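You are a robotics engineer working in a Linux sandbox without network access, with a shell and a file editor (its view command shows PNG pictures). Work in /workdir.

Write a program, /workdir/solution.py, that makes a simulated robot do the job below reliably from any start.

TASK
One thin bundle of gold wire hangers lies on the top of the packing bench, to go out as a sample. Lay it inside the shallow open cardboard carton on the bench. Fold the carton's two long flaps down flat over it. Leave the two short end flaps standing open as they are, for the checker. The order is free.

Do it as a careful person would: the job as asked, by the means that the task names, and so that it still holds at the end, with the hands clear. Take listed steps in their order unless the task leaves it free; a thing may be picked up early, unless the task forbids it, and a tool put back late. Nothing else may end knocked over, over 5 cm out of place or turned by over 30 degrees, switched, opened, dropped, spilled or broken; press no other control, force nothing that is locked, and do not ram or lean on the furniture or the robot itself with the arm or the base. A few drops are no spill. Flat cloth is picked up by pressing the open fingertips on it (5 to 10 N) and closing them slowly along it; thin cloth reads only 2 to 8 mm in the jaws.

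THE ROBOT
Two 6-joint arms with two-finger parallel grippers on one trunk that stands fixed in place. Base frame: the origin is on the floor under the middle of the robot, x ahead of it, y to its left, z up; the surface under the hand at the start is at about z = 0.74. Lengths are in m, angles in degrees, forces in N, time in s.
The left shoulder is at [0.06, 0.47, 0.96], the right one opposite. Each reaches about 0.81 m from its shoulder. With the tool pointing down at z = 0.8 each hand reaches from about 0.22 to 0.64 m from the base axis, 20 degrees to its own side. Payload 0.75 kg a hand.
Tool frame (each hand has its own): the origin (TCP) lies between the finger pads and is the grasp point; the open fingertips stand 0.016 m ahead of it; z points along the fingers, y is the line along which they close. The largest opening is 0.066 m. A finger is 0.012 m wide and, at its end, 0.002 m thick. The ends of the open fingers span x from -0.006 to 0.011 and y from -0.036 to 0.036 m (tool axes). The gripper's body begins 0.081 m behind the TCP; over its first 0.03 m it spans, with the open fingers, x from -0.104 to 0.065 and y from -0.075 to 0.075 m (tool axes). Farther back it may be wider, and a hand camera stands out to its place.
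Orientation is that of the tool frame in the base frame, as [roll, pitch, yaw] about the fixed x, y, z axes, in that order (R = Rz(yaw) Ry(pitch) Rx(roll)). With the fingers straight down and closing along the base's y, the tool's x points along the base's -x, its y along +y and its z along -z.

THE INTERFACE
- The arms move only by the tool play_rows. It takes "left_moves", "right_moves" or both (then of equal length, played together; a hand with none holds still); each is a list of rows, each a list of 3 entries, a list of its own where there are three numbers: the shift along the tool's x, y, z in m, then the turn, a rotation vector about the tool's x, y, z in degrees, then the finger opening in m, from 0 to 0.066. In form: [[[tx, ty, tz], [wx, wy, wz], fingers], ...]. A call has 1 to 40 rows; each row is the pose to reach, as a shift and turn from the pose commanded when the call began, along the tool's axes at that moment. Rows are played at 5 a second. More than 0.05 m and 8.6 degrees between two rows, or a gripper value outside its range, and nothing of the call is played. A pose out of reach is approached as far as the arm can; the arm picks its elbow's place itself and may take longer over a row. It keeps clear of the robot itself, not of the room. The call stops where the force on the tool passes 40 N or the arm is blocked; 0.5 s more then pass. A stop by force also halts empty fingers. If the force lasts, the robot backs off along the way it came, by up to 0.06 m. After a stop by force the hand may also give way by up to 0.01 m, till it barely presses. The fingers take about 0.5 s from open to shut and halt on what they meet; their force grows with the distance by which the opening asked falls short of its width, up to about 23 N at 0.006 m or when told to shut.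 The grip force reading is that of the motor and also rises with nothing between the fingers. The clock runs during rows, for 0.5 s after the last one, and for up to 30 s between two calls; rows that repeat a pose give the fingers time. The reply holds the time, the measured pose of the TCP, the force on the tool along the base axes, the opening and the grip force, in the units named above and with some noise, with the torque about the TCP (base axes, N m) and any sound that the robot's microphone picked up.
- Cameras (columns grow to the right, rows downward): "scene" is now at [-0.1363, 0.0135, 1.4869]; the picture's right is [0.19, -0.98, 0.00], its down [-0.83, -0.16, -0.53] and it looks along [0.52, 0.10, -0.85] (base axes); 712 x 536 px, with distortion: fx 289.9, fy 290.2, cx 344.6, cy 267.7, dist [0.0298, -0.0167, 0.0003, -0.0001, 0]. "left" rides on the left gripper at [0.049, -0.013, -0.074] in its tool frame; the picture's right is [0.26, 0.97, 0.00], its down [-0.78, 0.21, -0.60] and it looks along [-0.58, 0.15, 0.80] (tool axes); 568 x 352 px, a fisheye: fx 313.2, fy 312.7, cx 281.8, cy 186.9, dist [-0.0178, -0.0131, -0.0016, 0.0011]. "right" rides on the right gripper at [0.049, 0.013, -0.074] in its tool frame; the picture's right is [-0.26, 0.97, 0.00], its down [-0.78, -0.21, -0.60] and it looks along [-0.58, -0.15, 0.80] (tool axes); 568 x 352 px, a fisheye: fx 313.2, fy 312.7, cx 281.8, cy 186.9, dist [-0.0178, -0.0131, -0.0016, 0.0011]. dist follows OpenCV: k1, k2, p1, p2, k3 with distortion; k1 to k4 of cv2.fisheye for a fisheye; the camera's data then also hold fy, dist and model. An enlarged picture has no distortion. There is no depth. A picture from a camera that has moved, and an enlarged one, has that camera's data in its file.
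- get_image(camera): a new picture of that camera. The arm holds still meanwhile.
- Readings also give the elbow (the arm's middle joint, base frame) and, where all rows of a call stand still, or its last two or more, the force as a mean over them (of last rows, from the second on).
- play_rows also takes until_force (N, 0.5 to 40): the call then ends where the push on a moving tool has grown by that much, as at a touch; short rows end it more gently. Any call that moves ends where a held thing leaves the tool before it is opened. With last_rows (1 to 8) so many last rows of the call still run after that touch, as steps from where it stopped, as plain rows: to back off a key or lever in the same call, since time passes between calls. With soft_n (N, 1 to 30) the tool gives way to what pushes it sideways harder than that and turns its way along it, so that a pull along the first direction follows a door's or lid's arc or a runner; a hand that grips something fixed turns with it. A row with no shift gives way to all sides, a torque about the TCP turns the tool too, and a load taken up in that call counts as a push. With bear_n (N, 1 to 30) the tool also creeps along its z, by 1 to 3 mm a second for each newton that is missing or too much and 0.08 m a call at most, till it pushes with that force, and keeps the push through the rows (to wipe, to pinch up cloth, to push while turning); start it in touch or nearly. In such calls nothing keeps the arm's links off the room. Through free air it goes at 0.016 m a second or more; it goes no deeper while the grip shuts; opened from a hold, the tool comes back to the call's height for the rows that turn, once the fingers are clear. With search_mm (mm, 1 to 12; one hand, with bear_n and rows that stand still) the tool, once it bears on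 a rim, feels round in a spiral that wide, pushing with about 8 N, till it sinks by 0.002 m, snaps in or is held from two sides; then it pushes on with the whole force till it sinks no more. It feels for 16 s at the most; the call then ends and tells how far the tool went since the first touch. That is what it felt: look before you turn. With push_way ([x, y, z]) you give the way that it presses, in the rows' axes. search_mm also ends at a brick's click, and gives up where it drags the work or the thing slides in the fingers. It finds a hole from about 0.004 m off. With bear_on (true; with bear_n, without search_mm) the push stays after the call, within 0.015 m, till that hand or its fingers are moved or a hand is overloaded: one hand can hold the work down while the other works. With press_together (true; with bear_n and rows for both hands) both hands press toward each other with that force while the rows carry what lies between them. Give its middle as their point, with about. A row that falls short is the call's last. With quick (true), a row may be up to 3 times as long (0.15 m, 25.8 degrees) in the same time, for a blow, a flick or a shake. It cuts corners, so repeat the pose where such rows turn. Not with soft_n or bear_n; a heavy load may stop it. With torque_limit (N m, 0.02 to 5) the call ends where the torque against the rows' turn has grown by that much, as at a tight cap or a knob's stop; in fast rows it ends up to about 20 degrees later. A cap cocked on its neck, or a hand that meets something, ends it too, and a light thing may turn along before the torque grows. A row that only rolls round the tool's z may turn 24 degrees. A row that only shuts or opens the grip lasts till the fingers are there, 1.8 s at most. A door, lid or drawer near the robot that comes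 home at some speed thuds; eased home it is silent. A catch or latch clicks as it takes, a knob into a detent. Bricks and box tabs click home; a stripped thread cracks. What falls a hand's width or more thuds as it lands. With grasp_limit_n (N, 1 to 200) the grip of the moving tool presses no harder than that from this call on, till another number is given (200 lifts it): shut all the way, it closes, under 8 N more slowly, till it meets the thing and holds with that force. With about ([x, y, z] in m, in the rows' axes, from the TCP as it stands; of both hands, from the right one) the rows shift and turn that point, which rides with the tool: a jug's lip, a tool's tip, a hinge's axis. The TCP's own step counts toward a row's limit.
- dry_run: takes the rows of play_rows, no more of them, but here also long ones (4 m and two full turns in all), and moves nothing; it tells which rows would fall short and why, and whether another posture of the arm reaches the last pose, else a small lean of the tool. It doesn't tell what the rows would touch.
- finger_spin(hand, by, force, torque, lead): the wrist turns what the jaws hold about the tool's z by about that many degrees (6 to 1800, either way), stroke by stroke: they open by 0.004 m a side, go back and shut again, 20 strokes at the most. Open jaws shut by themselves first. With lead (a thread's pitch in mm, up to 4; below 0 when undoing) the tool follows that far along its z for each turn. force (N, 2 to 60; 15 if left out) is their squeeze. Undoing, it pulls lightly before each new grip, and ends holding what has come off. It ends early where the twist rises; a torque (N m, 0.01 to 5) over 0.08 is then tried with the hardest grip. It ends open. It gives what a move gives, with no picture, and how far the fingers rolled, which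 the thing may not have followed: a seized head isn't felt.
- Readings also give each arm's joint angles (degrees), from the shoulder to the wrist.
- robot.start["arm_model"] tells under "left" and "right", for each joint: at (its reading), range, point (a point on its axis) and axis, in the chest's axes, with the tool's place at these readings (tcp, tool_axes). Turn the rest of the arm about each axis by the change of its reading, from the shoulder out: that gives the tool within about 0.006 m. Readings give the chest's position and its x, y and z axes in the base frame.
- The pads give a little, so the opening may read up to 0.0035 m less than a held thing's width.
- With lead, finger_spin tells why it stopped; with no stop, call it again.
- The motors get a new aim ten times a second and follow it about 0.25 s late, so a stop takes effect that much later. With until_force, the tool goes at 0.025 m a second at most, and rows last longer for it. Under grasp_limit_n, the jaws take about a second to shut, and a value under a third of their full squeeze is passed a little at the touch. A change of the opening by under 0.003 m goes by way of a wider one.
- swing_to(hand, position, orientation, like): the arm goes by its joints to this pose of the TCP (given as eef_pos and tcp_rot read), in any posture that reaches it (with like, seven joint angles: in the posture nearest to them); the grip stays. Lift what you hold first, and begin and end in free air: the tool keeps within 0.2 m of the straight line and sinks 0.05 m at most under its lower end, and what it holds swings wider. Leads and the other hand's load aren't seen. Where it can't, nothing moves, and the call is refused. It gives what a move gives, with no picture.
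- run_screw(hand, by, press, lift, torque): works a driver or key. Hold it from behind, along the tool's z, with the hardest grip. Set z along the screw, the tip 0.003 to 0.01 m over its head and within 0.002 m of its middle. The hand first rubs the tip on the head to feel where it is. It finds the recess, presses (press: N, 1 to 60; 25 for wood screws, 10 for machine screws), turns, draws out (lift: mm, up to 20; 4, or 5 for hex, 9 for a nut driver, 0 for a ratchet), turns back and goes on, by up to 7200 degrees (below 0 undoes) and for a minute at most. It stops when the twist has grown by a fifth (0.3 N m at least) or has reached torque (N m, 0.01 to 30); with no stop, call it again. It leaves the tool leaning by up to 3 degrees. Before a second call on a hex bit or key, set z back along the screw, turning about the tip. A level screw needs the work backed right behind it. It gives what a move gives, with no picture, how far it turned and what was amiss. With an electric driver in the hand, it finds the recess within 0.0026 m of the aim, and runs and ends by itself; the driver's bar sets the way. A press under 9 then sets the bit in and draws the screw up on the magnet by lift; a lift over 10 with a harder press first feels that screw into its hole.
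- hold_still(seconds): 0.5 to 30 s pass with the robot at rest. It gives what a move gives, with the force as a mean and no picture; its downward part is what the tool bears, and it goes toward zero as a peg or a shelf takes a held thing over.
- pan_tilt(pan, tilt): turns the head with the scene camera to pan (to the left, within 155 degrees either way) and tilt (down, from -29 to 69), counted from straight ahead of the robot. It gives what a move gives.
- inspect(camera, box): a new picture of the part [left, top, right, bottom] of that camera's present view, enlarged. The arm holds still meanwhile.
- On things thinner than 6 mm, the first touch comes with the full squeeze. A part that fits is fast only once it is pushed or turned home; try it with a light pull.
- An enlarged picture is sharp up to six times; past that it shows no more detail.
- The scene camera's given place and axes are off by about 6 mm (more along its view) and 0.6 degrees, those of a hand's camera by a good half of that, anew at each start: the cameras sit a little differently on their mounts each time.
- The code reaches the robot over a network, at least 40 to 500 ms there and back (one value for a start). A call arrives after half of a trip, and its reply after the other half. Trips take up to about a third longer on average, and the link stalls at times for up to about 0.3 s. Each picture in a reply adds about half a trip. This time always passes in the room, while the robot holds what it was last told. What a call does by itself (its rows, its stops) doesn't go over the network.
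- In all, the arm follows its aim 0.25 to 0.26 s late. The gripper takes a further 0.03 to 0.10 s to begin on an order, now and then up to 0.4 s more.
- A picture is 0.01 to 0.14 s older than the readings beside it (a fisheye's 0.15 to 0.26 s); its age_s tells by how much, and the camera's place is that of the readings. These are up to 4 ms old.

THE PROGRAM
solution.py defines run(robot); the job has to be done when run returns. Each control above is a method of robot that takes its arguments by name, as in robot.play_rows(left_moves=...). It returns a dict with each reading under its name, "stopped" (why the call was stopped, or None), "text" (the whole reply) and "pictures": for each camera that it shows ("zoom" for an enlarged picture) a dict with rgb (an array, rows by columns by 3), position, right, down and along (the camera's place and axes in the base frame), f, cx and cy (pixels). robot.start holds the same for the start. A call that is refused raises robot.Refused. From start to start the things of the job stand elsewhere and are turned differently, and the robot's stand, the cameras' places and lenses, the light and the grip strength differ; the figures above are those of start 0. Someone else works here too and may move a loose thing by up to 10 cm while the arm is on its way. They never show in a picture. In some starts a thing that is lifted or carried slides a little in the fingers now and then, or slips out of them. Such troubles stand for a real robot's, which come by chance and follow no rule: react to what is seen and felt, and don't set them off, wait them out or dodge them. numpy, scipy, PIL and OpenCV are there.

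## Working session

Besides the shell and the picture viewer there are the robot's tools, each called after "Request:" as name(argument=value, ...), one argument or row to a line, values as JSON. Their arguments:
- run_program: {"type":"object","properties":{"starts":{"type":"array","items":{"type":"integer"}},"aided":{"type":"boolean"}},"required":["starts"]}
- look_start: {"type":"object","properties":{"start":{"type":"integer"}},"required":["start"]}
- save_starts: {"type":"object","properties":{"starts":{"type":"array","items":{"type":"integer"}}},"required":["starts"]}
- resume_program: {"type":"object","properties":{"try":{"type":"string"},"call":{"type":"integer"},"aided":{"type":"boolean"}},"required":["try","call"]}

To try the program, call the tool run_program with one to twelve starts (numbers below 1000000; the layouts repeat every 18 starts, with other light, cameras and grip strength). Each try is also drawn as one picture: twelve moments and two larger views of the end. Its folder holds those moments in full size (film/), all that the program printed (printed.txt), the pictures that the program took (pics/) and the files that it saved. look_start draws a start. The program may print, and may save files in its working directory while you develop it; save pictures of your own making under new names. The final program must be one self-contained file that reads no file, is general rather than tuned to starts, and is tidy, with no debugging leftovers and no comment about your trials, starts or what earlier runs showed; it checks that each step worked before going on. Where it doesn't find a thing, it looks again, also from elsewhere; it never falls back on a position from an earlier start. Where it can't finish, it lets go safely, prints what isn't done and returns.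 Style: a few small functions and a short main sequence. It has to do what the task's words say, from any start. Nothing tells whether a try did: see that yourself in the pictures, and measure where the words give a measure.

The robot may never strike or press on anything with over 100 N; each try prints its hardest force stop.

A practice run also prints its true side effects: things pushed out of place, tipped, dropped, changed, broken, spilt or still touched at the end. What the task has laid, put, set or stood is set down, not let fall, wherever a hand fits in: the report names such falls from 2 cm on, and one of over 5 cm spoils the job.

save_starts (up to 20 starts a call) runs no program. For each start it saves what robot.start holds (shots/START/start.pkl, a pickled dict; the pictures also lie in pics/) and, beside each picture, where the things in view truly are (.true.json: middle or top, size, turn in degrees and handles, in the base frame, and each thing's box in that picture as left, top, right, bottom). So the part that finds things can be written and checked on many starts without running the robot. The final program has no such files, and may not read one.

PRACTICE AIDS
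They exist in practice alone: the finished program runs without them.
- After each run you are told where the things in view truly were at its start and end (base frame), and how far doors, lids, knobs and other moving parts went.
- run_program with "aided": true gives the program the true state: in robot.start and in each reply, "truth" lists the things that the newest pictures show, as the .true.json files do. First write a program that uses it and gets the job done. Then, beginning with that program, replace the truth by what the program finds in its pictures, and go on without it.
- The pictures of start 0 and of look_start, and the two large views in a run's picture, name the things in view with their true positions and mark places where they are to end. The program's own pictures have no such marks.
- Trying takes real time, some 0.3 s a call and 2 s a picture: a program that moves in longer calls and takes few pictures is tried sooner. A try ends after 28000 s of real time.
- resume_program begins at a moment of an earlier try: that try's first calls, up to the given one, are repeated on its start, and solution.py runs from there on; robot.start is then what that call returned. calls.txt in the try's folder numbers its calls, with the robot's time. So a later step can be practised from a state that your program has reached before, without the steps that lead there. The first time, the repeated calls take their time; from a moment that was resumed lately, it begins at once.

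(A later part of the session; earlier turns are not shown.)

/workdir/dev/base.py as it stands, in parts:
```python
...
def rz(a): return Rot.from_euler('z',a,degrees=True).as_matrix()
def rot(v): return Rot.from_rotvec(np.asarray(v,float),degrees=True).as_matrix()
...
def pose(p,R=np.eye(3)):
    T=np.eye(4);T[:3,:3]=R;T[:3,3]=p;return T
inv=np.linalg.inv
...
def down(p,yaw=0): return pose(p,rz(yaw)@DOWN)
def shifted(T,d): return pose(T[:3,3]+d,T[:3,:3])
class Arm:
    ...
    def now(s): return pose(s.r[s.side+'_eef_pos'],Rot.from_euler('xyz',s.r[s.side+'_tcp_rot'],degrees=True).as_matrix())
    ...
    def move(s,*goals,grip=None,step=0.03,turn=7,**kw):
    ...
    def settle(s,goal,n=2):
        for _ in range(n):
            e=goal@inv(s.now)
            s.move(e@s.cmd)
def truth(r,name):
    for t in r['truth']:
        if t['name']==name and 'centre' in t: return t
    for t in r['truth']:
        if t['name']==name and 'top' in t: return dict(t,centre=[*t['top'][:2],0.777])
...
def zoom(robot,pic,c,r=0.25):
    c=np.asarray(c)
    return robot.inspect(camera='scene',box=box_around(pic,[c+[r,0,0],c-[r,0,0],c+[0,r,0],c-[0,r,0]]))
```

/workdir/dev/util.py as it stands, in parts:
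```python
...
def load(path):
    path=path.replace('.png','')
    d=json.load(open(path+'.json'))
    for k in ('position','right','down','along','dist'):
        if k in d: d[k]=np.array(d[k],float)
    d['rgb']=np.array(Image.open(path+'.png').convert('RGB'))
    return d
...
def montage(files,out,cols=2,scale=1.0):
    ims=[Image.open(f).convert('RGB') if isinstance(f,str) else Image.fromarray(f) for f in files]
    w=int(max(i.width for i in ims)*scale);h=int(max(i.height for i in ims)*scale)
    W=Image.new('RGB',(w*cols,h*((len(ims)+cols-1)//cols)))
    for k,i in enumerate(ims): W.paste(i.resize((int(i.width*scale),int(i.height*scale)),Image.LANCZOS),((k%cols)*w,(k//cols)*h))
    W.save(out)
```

```bash
cd /workdir; head -5 runs/007_start0/printed.txt | cut -c1-300; echo; head -14 runs/007_start5/printed.txt | cut -c1-300; cd dev; python3 -c "
from util import *
im=[]
for s in (0,5):
  L=pickle.load(open(f'../runs/007_start{s}/log.pkl','rb'));print([l['tag'] for l in L])
  im+=[[l['pic']['rgb'] for l in L if l['tag']==t][-1] for t in ('above','held','both')]
montage(im,'/tmp/a.png',3,.8)"
```

```text
down left t 16.3 pos [0.2845, 0.5259, 0.7631] rot [-179.5, 35.5, 90.4] err [ 1.1 -5.4  4.1] [-1.  -0.3  0. ] F [-9.4, -2.1, 16.7] T [0.24, 0.37, -0.23] w 0.0506 1.5 q [-37.2, 24.8, 0.0, 135.0, 36.7, 50.0, -158.5] 
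([0.378, 0.503, 0.754], -90.0, 0, [0.285, 0.503, 0.756], [0.74, 0.768])
STOP stopped in row 1 (left hand): the force on the tool passed its limit at 40 N (the readings are from after the stop); the commanded pose is now the measured one
shut left t 17.6 pos [0.2842, 0.5253, 0.7632] rot [-179.0, 35.9, 91.0] err [0. 0. 0.] [-0.  0. -0.] F [0.0, -1.1, -0.9] T [0.21, -0.19, 0.18] w 0.007 23.2 q [-37.4, 25.0, 0.0, 135.0, 36.8, 50.4, -158.2] stopped in row 1 (left hand): the force on the tool passed its limit at 40 N (the readings are fr
shut t 17.6 err [ -2. -10.  -1.] v [ 1.  -0.4] w 0.007 ([0.367, 0.503, 0.754], -90.0, 0, [0.273, 0.504, 0.756], [0.74, 0.768])

down left t 14.8 pos [0.3334, 0.5251, 0.7601] rot [-180.0, 35.4, 90.1] err [ 1.2 -5.2  1.9] [-1.2 -0.6  0. ] F [-3.2, -0.4, 6.5] T [-0.24, 0.16, -0.19] w 0.0499 0.1 q [-32.0, 28.5, 0.0, 126.6, 38.4, 52.3, -153.2] 
([0.428, 0.503, 0.754], -90.0, 0, [0.335, 0.503, 0.756], [0.74, 0.768])
shut left t 16.5 pos [0.3336, 0.5254, 0.7588] rot [-179.5, 35.4, 90.9] err [ 1.4 -4.9  0.6] [-1.2 -0.2  0.5] F [-3.7, -2.4, 7.7] T [-0.06, -0.2, 0.29] w 0.0071 33.3 q [-32.0, 28.8, 0.0, 126.4, 38.3, 52.2, -152.6] 
shut t 16.5 err [-1. -1.  3.] v [ 1.8 -0.8] w 0.0071 ([0.426, 0.502, 0.754], -91.0, 0, [0.332, 0.504, 0.756], [0.74, 0.768])
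lift t 18.1 err [ 2. -3. -6.] v [ 4.1 -5. ] w 0.0069 ([0.419, 0.498, 0.78], -94.0, 6, [0.326, 0.504, 0.792], [0.757, 0.803])
STOP stopped in row 8 (left hand): the held thing left the tool; the commanded pose is now the measured one
 left t 20.9 pos [0.3344, 0.5265, 0.9917] rot [-178.9, 36.8, 90.2] err [0. 0. 0.] [-0.  0.  0.] F [3.6, 1.7, 2.9] T [-0.12, 0.28, -0.16] w 0.0002 25.9 q [-32.4, -1.9, 0.0, 113.4, 29.8, 91.0, -128.1] stopped in row 8 (left hand): the held thing left the tool; the commanded pose is now the measured on
LOST
down left t 34.7 pos [0.271, 0.537, 0.7591] rot [-179.7, 35.3, 86.3] err [ 1.8 -1.3  2.3] [ 0.3 -0.4  0. ] F [-2.9, -3.3, 7.3] T [-0.29, 0.16, -0.16] w 0.0498 0.1 q [-39.7, 25.7, 0.0, 134.5, 32.5, 50.8, -161.3] 
([0.364, 0.508, 0.754], -94.0, 0, [0.271, 0.514, 0.756], [0.74, 0.767])
shut left t 36.4 pos [0.271, 0.5375, 0.7585] rot [-179.5, 35.4, 87.0] err [ 1.8 -0.8  1.7] [ 0.2 -0.2  0.6] F [-6.0, -6.3, 7.0] T [0.32, -0.18, 0.34] w 0.0071 33.0 q [-39.8, 25.9, 0.0, 134.5, 32.7, 50.7, -161.0] 
shut t 36.4 err [-1.  1.  3.] v [ 1.  -0.8] w 0.0071 ([0.363, 0.508, 0.754], -94.0, 0, [0.27, 0.515, 0.756], [0.74, 0.767])
lift t 38.1 err [ 3. -1. -9.] v [ 3.9 -4. ] w 0.0062 ([0.358, 0.504, 0.781], -98.0, 5, [0.266, 0.516, 0.79], [0.751, 0.811])
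up t 40.3 err [ -4.  -4. -17.] v [ 2.6 -5.9] w 0.0069 ([0.357, 0.512, 0.963], -97.0, 8, [0.265, 0.522, 0.976], [0.923, 1.003])
['wide', 'carton', 'bundle', 'above', 'held', 'handover', 'handover', 'both', 'took', 'wide', 'carton', 'bundle']
['wide', 'carton', 'bundle', 'above', 'wide', 'carton', 'bundle', 'above', 'held', 'handover', 'handover', 'both', 'took', 'wide', 'carton', 'bundle']
```

View /tmp/a.png

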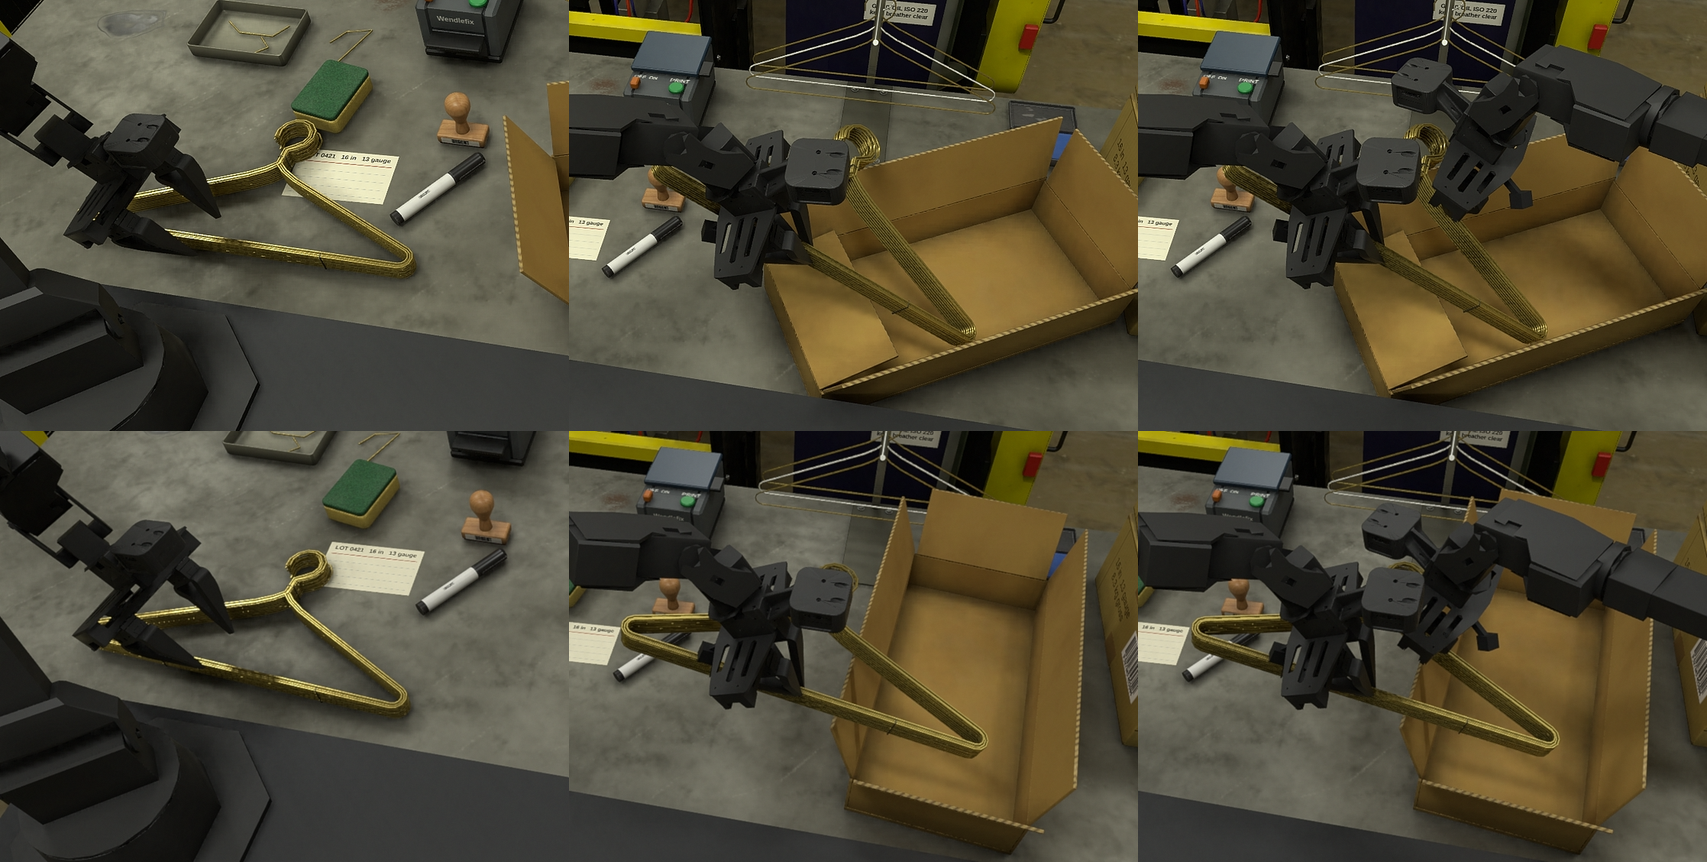

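```bash
cd /workdir/dev && cat > e5.py <<'EOF'
def hold(p,along,lean): return pose(p,rz(along)@rot([0,lean,0])@np.diag([1.,-1,-1]))
NAME='thin hanger bundle'
def ang(r):
    b=truth(r,NAME);v=np.array(b['centre'])-b['handles'][0]
    be=np.arcsin((v[2]+0.002)/0.093);h=b['foot_top_z'][1]-b['foot_top_z'][0]
    return 'about u %.0f about v %.0f tilt %d z %.3f'%(np.degrees(be),np.degrees(np.arcsin(np.clip((h-0.027-0.194*abs(np.sin(be)))/0.395,-1,1))),b['tilt'],b['centre'][2])
def run(robot):
    L=Arm(robot,'left');pic=robot.start['pictures']['scene']
    B0=pose([0.36,0.50,0.754],rz(-90))
    tests=[([0,-0.093,0.005],180,0),([-0.012,-0.093,0.005],180,0),([-0.025,-0.093,0.005],180,0),([0.025,-0.093,0.005],180,0),
       ([0,-0.093,0.008],180,30),([-0.012,-0.093,0.008],180,30),([0.012,-0.093,0.008],180,30),([-0.025,-0.093,0.008],180,30),
       ([0.028,0.004,0.005],-25,0),([0.028,0.004,0.006],-25,20),([0.038,0,0.006],-25,20),([0.048,-0.005,0.006],-25,20),([0.02,0.009,0.006],-25,20)]
    L.move(down([0.3,0.5,0.95]))
    for t in tests:
        G=hold(*t)
        b=truth(L.r,NAME);B=pose(b['centre'],rz(b['yaw']))
        L.move(shifted(B@G,[0,0,0.09]),shifted(B@G,[0,0,0.04]),grip=0.045);L.settle(shifted(B@G,[0,0,0.04]),1)
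        L.move(shifted(L.cmd,[0,0,-0.04]),step=0.012)
        L.move(grip=0);b=truth(L.r,NAME);B=pose(b['centre'],rz(b['yaw']))
        print(t,'at',np.round((inv(B)@L.now)[:3,3]*1000,1),'w',L.width,L.r['left_finger_force'],L.r['left_contact_force'])
        low=L.cmd
        L.move(shifted(low,[0,0,0.11]),step=0.015);print('   lift',ang(L.r),L.width,L.r['left_contact_force'],L.r['left_wrist_torque'])
        L.move(shifted(low,[0,-0.07,0.15]),shifted(low,[0,0,0.15]),step=0.025);print('   shake',ang(L.r),L.width)
        L.r=robot.hold_still(seconds=8);print('   held',ang(L.r),L.width)
        if t[2]: zoom(robot,pic,L.now[:3,3],0.1)
        L.move(shifted(B0@inv(B)@low,[0,0,0.1]),B0@inv(B)@low,step=0.02)
        L.move(grip=0.04);L.move(shifted(L.cmd,[0,0,0.08]))
EOF
cat base.py e5.py > ../solution.py
```

```text
(no output)
```

Request:
run_program(
  starts=[0],
  aided=true,
)

```text
start 0: the program ran to its end; ended at 343 s after 139 calls; force stops 3, the hardest at 42 N; side effects: none; picture: runs/008_start0/film.png
truly, at the start (base frame, m): thin hanger bundle middle [0.378, 0.503, 0.754], turned -90.0 degrees; sample carton top [0.397, -0.067, 0.748], turned -72.0 degrees; sample carton back flap middle [0.503, -0.032, 0.864], turned to -10.0 degrees (shut 90.0, open 0.0); sample carton front flap middle [0.284, -0.104, 0.862], turned to -20.0 degrees (shut 90.0, open 0.0); sample carton left flap middle [0.323, 0.155, 0.853], turned to -30.0 degrees (shut 90.0, open 0.0); sample carton right flap middle [0.47, -0.289, 0.853], turned to -30.0 degrees (shut 90.0, open 0.0); marker pen middle [0.41, 0.305, 0.749], turned -35.0 degrees; sample carton middle [0.397, -0.067, 0.777], turned -72.0 degrees; rubber stamp middle [0.5, 0.3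, 0.779], turned -90.0 degrees; old returns label middle [0.45, -0.46, 1.011], turned -86.0 degrees; lot card middle [0.415, 0.435, 0.74], turned -87.0 degrees; print key middle [0.659, 0.312, 0.832], slid to -0.0 (shut 0.0, open 0.003); printer power switch middle [0.658, 0.377, 0.834], slid to 0.0 (shut 0.0, open 0.016); sponge middle [0.53, 0.485, 0.756]; label printer middle [0.7, 0.34, 0.784], turned -90.0 degrees; wire hanger middle [0.725, 0.015, 0.887], turned -90.0 degrees
truly, at the end (base frame, m): thin hanger bundle middle [0.364, 0.498, 0.754], turned -94.0 degrees; sample carton top [0.397, -0.067, 0.748], turned -72.0 degrees; sample carton back flap middle [0.503, -0.032, 0.864], turned to -10.0 degrees (shut 90.0, open 0.0); sample carton front flap middle [0.284, -0.104, 0.862], turned to -20.0 degrees (shut 90.0, open 0.0); lot card middle [0.395, 0.426, 0.74], turned -92.0 degrees; sponge middle [0.53, 0.485, 0.756]; marker pen middle [0.41, 0.305, 0.749], turned -35.0 degrees; rubber stamp middle [0.5, 0.3, 0.779], turned -90.0 degrees; sample carton right flap middle [0.47, -0.289, 0.853], turned to -30.0 degrees (shut 90.0, open 0.0); sample carton middle [0.397, -0.067, 0.777], turned -72.0 degrees; label drawer middle [0.281, 0.68, 0.621], slid to 0.0 (shut 0.0, open 0.34); wire offcut middle [0.647, 0.516, 0.741], turned -20.0 degrees; printer power switch middle [0.658, 0.377, 0.834], slid to 0.0 (shut 0.0, open 0.016); sample carton left flap middle [0.323, 0.155, 0.853], turned to -30.0 degrees (shut 90.0, open 0.0); scrap tray middle [0.635, 0.65, 0.751], turned -90.0 degrees; print key middle [0.659, 0.312, 0.832], slid to -0.0 (shut 0.0, open 0.003)
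truly, parts that move: sample carton back flap turns from 90 (shut) to 0 (open) degrees: -10 at the start, -10 to -10 on the way, -10 at the end; sample carton front flap turns from 90 (shut) to 0 (open) degrees: -20 at the start, -20 to -20 on the way, -20 at the end; sample carton left flap turns from 90 (shut) to 0 (open) degrees: -30 at the start, -30 to -30 on the way, -30 at the end; sample carton right flap turns from 90 (shut) to 0 (open) degrees: -30 at the start, -30 to -30 on the way, -30 at the end; print key slides from 0 (shut) to 3 (open) mm: -0 at the start, -0 to -0 on the way, -0 at the end; printer power switch slides from 0 (shut) to 16 (open) mm: 0 at the start, 0 to 0 on the way, 0 at the end; label drawer slides from 0 (shut) to 340 (open) mm: 0 at the start, 0 to 0 on the way, 0 at the end
imit at 40 N (the readings are from after the stop); the commanded pose is now the measured one
([-0.012, -0.093, 0.008], 180, 30) at [-11.  -82.5   8.6] w 0.0266 0.2 [-1.0, -2.3, 1.3]
   lift about u -9 about v -0 tilt 9 z 0.839 0.0081 [-0.7, -0.4, -17.9] [0.27, 0.11, 0.15]
   shake about u -9 about v 1 tilt 8 z 0.884 0.0081
   held about u -9 about v 1 tilt 9 z 0.884 0.0081
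STOP stopped in row 1 (left hand): the force on the tool passed its limit at 42 N (the readings are from after the stop); the commanded pose is now the measured one
([0.012, -0.093, 0.008], 180, 30) at [ 14.4 -80.2   8.1] w 0.0218 1.1 [-2.8, -3.4, -2.0]
   lift about u -9 about v 4 tilt 10 z 0.837 0.0083 [0.5, -1.6, -18.5] [0.08, 0.11, 0.17]
   shake about u -9 about v 3 tilt 9 z 0.882 0.0083
   held about u -9 about v 3 tilt 9 z 0.883 0.0083
([-0.025, -0.093, 0.008], 180, 30) at [-24.  -83.7   8.1] w 0.0071 22.9 [-9.5, 1.0, 14.9]
   lift about u -8 about v 24 tilt 26 z 0.823 0.0083 [0.4, -0.3, -18.1] [0.35, 0.09, 0.17]
   shake about u -7 about v 37 tilt 38 z 0.865 0.0079
   held about u -7 about v 37 tilt 38 z 0.865 0.0079
([0.028, 0.004, 0.005], -25, 0) at [26.9  3.9  3.9] w 0.0073 23.0 [-1.2, -1.4, 3.6]
   lift about u 8 about v 2 tilt 9 z 0.846 0.0087 [-0.2, 0.3, -18.1] [-0.21, -0.63, -0.04]
   shake about u 9 about v 2 tilt 9 z 0.889 0.0087
   held about u 9 about v 2 tilt 9 z 0.889 0.0087
([0.028, 0.004, 0.006], -25, 20) at [28.   1.6  4.4] w 0.0073 23.0 [0.2, -0.1, 8.9]
   lift about u 8 about v 1 tilt 9 z 0.847 0.0084 [0.7, 0.4, -18.8] [-0.4, -0.56, -0.14]
   shake about u 9 about v 1 tilt 9 z 0.891 0.0084
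   held about u 9 about v 1 tilt 9 z 0.891 0.0084
([0.038, 0, 0.006], -25, 20) at [36.2 -3.2  4.2] w 0.0076 22.9 [0.6, -1.3, 7.4]
   lift about u 8 about v 2 tilt 9 z 0.850 0.0082 [-0.7, 1.0, -18.5] [-0.49, -0.52, -0.15]
   shake about u 9 about v 2 tilt 9 z 0.892 0.0082
   held about u 9 about v 2 tilt 9 z 0.892 0.0082
([0.048, -0.005, 0.006], -25, 20) at [48.7 -7.8  5.1] w 0.0077 22.6 [0.5, 0.1, 3.9]
   lift about u -3 about v 23 tilt 24 z 0.827 0.008 [0.5, 0.3, -18.2] [-0.46, -0.47, -0.19]
   shake about u -8 about v 35 tilt 37 z 0.855 0.0079
   held about u -8 about v 35 tilt 37 z 0.856 0.0079
([0.02, 0.009, 0.006], -25, 20) at [15.4  6.   4.1] w 0.0073 22.8 [-6.5, 1.4, 11.4]
   lift about u 9 about v 1 tilt 10 z 0.847 0.0085 [-0.1, 1.1, -18.2] [-0.26, -0.62, -0.11]
   shake about u 10 about v 1 tilt 10 z 0.892 0.0084
   held about u 10 about v 1 tilt 10 z 0.892 0.0084
```

```bash
cd /workdir; cat runs/008_start0/printed.txt | cut -c1-300;  cd dev; python3 -c "
from util import *
f=sorted(glob.glob('../runs/008_start0/pics/*zoom.png')); montage(f[:2]+f[4:8],'/tmp/a.png',3,0.8)"
```

```text
([0, -0.093, 0.005], 180, 0) at [  1.9 -92.9   3.6] w 0.0071 22.8 [-0.1, -0.7, 6.3]
   lift about u -10 about v 0 tilt 10 z 0.834 0.0086 [1.7, -0.9, -18.3] [0.1, 0.14, -0.03]
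   shake about u -9 about v 1 tilt 10 z 0.877 0.0086
   held about u -9 about v 1 tilt 9 z 0.878 0.0086
([-0.012, -0.093, 0.005], 180, 0) at [-11.3 -93.6   4.3] w 0.0074 22.6 [-0.4, -0.2, 6.0]
   lift about u -11 about v 2 tilt 10 z 0.834 0.0086 [1.1, -0.1, -18.5] [0.09, 0.18, 0.09]
   shake about u -9 about v 3 tilt 10 z 0.878 0.0086
   held about u -9 about v 3 tilt 10 z 0.880 0.0086
([-0.025, -0.093, 0.005], 180, 0) at [-24.9 -92.4   3.9] w 0.0072 23.1 [3.4, 0.0, 5.6]
   lift about u -9 about v 24 tilt 26 z 0.823 0.0084 [1.4, -1.2, -18.7] [0.25, 0.16, 0.0]
   shake about u -8 about v 35 tilt 37 z 0.864 0.0083
   held about u -7 about v 35 tilt 37 z 0.866 0.0083
([0.025, -0.093, 0.005], 180, 0) at [ 26.  -93.1   2.9] w 0.007 22.8 [4.1, 1.4, 5.4]
   lift about u -9 about v 8 tilt 12 z 0.834 0.0086 [1.1, -1.4, -19.3] [-0.13, 0.18, -0.01]
   shake about u -9 about v 7 tilt 11 z 0.878 0.0086
   held about u -9 about v 7 tilt 11 z 0.878 0.0086
STOP stopped in row 1 (left hand): the force on the tool passed its limit at 40 N (the readings are from after the stop); the commanded pose is now the measured one
([0, -0.093, 0.008], 180, 30) at [  4.4 -82.3   8.6] w 0.0216 0.1 [-5.9, -5.5, 4.4]
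   lift about u -9 about v 2 tilt 10 z 0.838 0.0082 [0.1, -1.1, -17.7] [0.15, 0.1, 0.17]
   shake about u -9 about v 1 tilt 9 z 0.883 0.0082
   held about u -9 about v 0 tilt 9 z 0.884 0.0082
STOP stopped in row 1 (left hand): the force on the tool passed its limit at 40 N (the readings are from after the stop); the commanded pose is now the measured one
([-0.012, -0.093, 0.008], 180, 30) at [-11.  -82.5   8.6] w 0.0266 0.2 [-1.0, -2.3, 1.3]
   lift about u -9 about v -0 tilt 9 z 0.839 0.0081 [-0.7, -0.4, -17.9] [0.27, 0.11, 0.15]
   shake about u -9 about v 1 tilt 8 z 0.884 0.0081
   held about u -9 about v 1 tilt 9 z 0.884 0.0081
STOP stopped in row 1 (left hand): the force on the tool passed its limit at 42 N (the readings are from after the stop); the commanded pose is now the measured one
([0.012, -0.093, 0.008], 180, 30) at [ 14.4 -80.2   8.1] w 0.0218 1.1 [-2.8, -3.4, -2.0]
   lift about u -9 about v 4 tilt 10 z 0.837 0.0083 [0.5, -1.6, -18.5] [0.08, 0.11, 0.17]
   shake about u -9 about v 3 tilt 9 z 0.882 0.0083
   held about u -9 about v 3 tilt 9 z 0.883 0.0083
([-0.025, -0.093, 0.008], 180, 30) at [-24.  -83.7   8.1] w 0.0071 22.9 [-9.5, 1.0, 14.9]
   lift about u -8 about v 24 tilt 26 z 0.823 0.0083 [0.4, -0.3, -18.1] [0.35, 0.09, 0.17]
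   shake about u -7 about v 37 tilt 38 z 0.865 0.0079
   held about u -7 about v 37 tilt 38 z 0.865 0.0079
([0.028, 0.004, 0.005], -25, 0) at [26.9  3.9  3.9] w 0.0073 23.0 [-1.2, -1.4, 3.6]
   lift about u 8 about v 2 tilt 9 z 0.846 0.0087 [-0.2, 0.3, -18.1] [-0.21, -0.63, -0.04]
   shake about u 9 about v 2 tilt 9 z 0.889 0.0087
   held about u 9 about v 2 tilt 9 z 0.889 0.0087
([0.028, 0.004, 0.006], -25, 20) at [28.   1.6  4.4] w 0.0073 23.0 [0.2, -0.1, 8.9]
   lift about u 8 about v 1 tilt 9 z 0.847 0.0084 [0.7, 0.4, -18.8] [-0.4, -0.56, -0.14]
   shake about u 9 about v 1 tilt 9 z 0.891 0.0084
   held about u 9 about v 1 tilt 9 z 0.891 0.0084
([0.038, 0, 0.006], -25, 20) at [36.2 -3.2  4.2] w 0.0076 22.9 [0.6, -1.3, 7.4]
   lift about u 8 about v 2 tilt 9 z 0.850 0.0082 [-0.7, 1.0, -18.5] [-0.49, -0.52, -0.15]
   shake about u 9 about v 2 tilt 9 z 0.892 0.0082
   held about u 9 about v 2 tilt 9 z 0.892 0.0082
([0.048, -0.005, 0.006], -25, 20) at [48.7 -7.8  5.1] w 0.0077 22.6 [0.5, 0.1, 3.9]
   lift about u -3 about v 23 tilt 24 z 0.827 0.008 [0.5, 0.3, -18.2] [-0.46, -0.47, -0.19]
   shake about u -8 about v 35 tilt 37 z 0.855 0.0079
   held about u -8 about v 35 tilt 37 z 0.856 0.0079
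([0.02, 0.009, 0.006], -25, 20) at [15.4  6.   4.1] w 0.0073 22.8 [-6.5, 1.4, 11.4]
   lift about u 9 about v 1 tilt 10 z 0.847 0.0085 [-0.1, 1.1, -18.2] [-0.26, -0.62, -0.11]
   shake about u 10 about v 1 tilt 10 z 0.892 0.0084
   held about u 10 about v 1 tilt 10 z 0.892 0.0084
```

View /tmp/a.png

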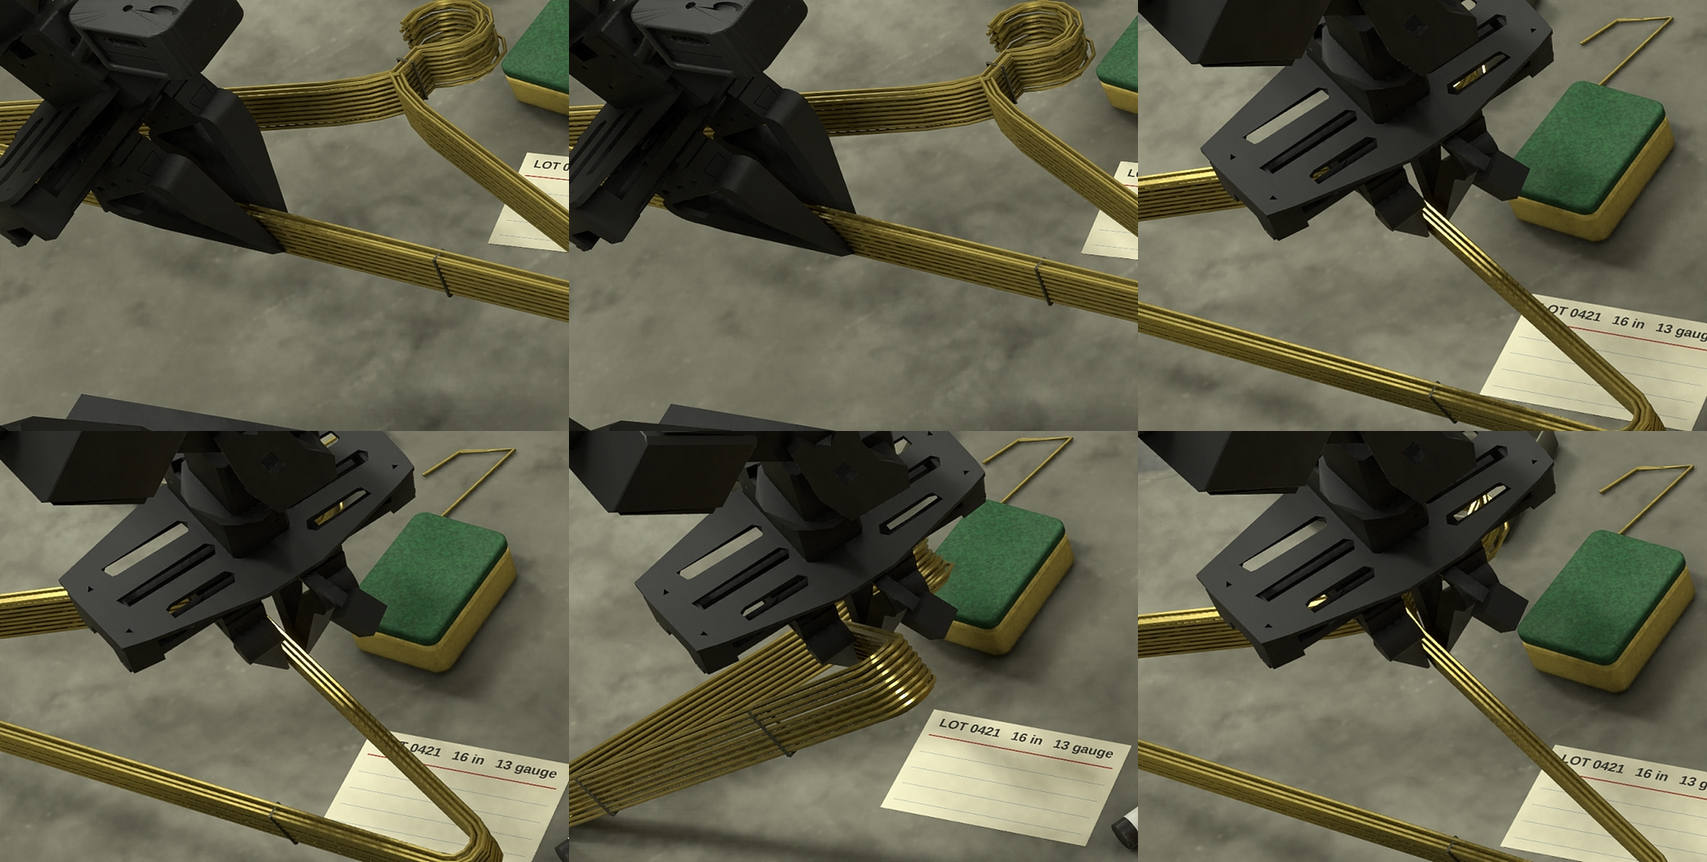

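```bash
cd /workdir/dev; python3 -c "
from util import *
im=[]
for run,t,cam in (('006_start0','hover0.21','zoom'),('007_start5','held','zoom'),('007_start5','handover','right')):
  L=pickle.load(open(f'../runs/{run}/log.pkl','rb'))
  a=[l['pic']['rgb'] for l in L if l['tag']==t and l['cam']==cam][-1]
  f=cv2.GaussianBlur(a.astype(np.float32),(0,0),1.0)+3
  hsv=cv2.cvtColor(f,cv2.COLOR_RGB2HSV)
  h=np.clip((hsv[...,0]-28)/28,0,1)*(hsv[...,1]>0.35)
  g=np.log(a.astype(np.float32).sum(2)+30);e=cv2.GaussianBlur(np.abs(g-cv2.GaussianBlur(g,(0,0),1.2)),(0,0),1.5)
  im+=[a,cv2.applyColorMap((h*255).astype(np.uint8),cv2.COLORMAP_TURBO)[...,::-1],np.dstack([np.clip(e*3000,0,255).astype(np.uint8)]*3)]
montage(im,'/tmp/a.png',3,.85)"
```

```text
(no output)
```

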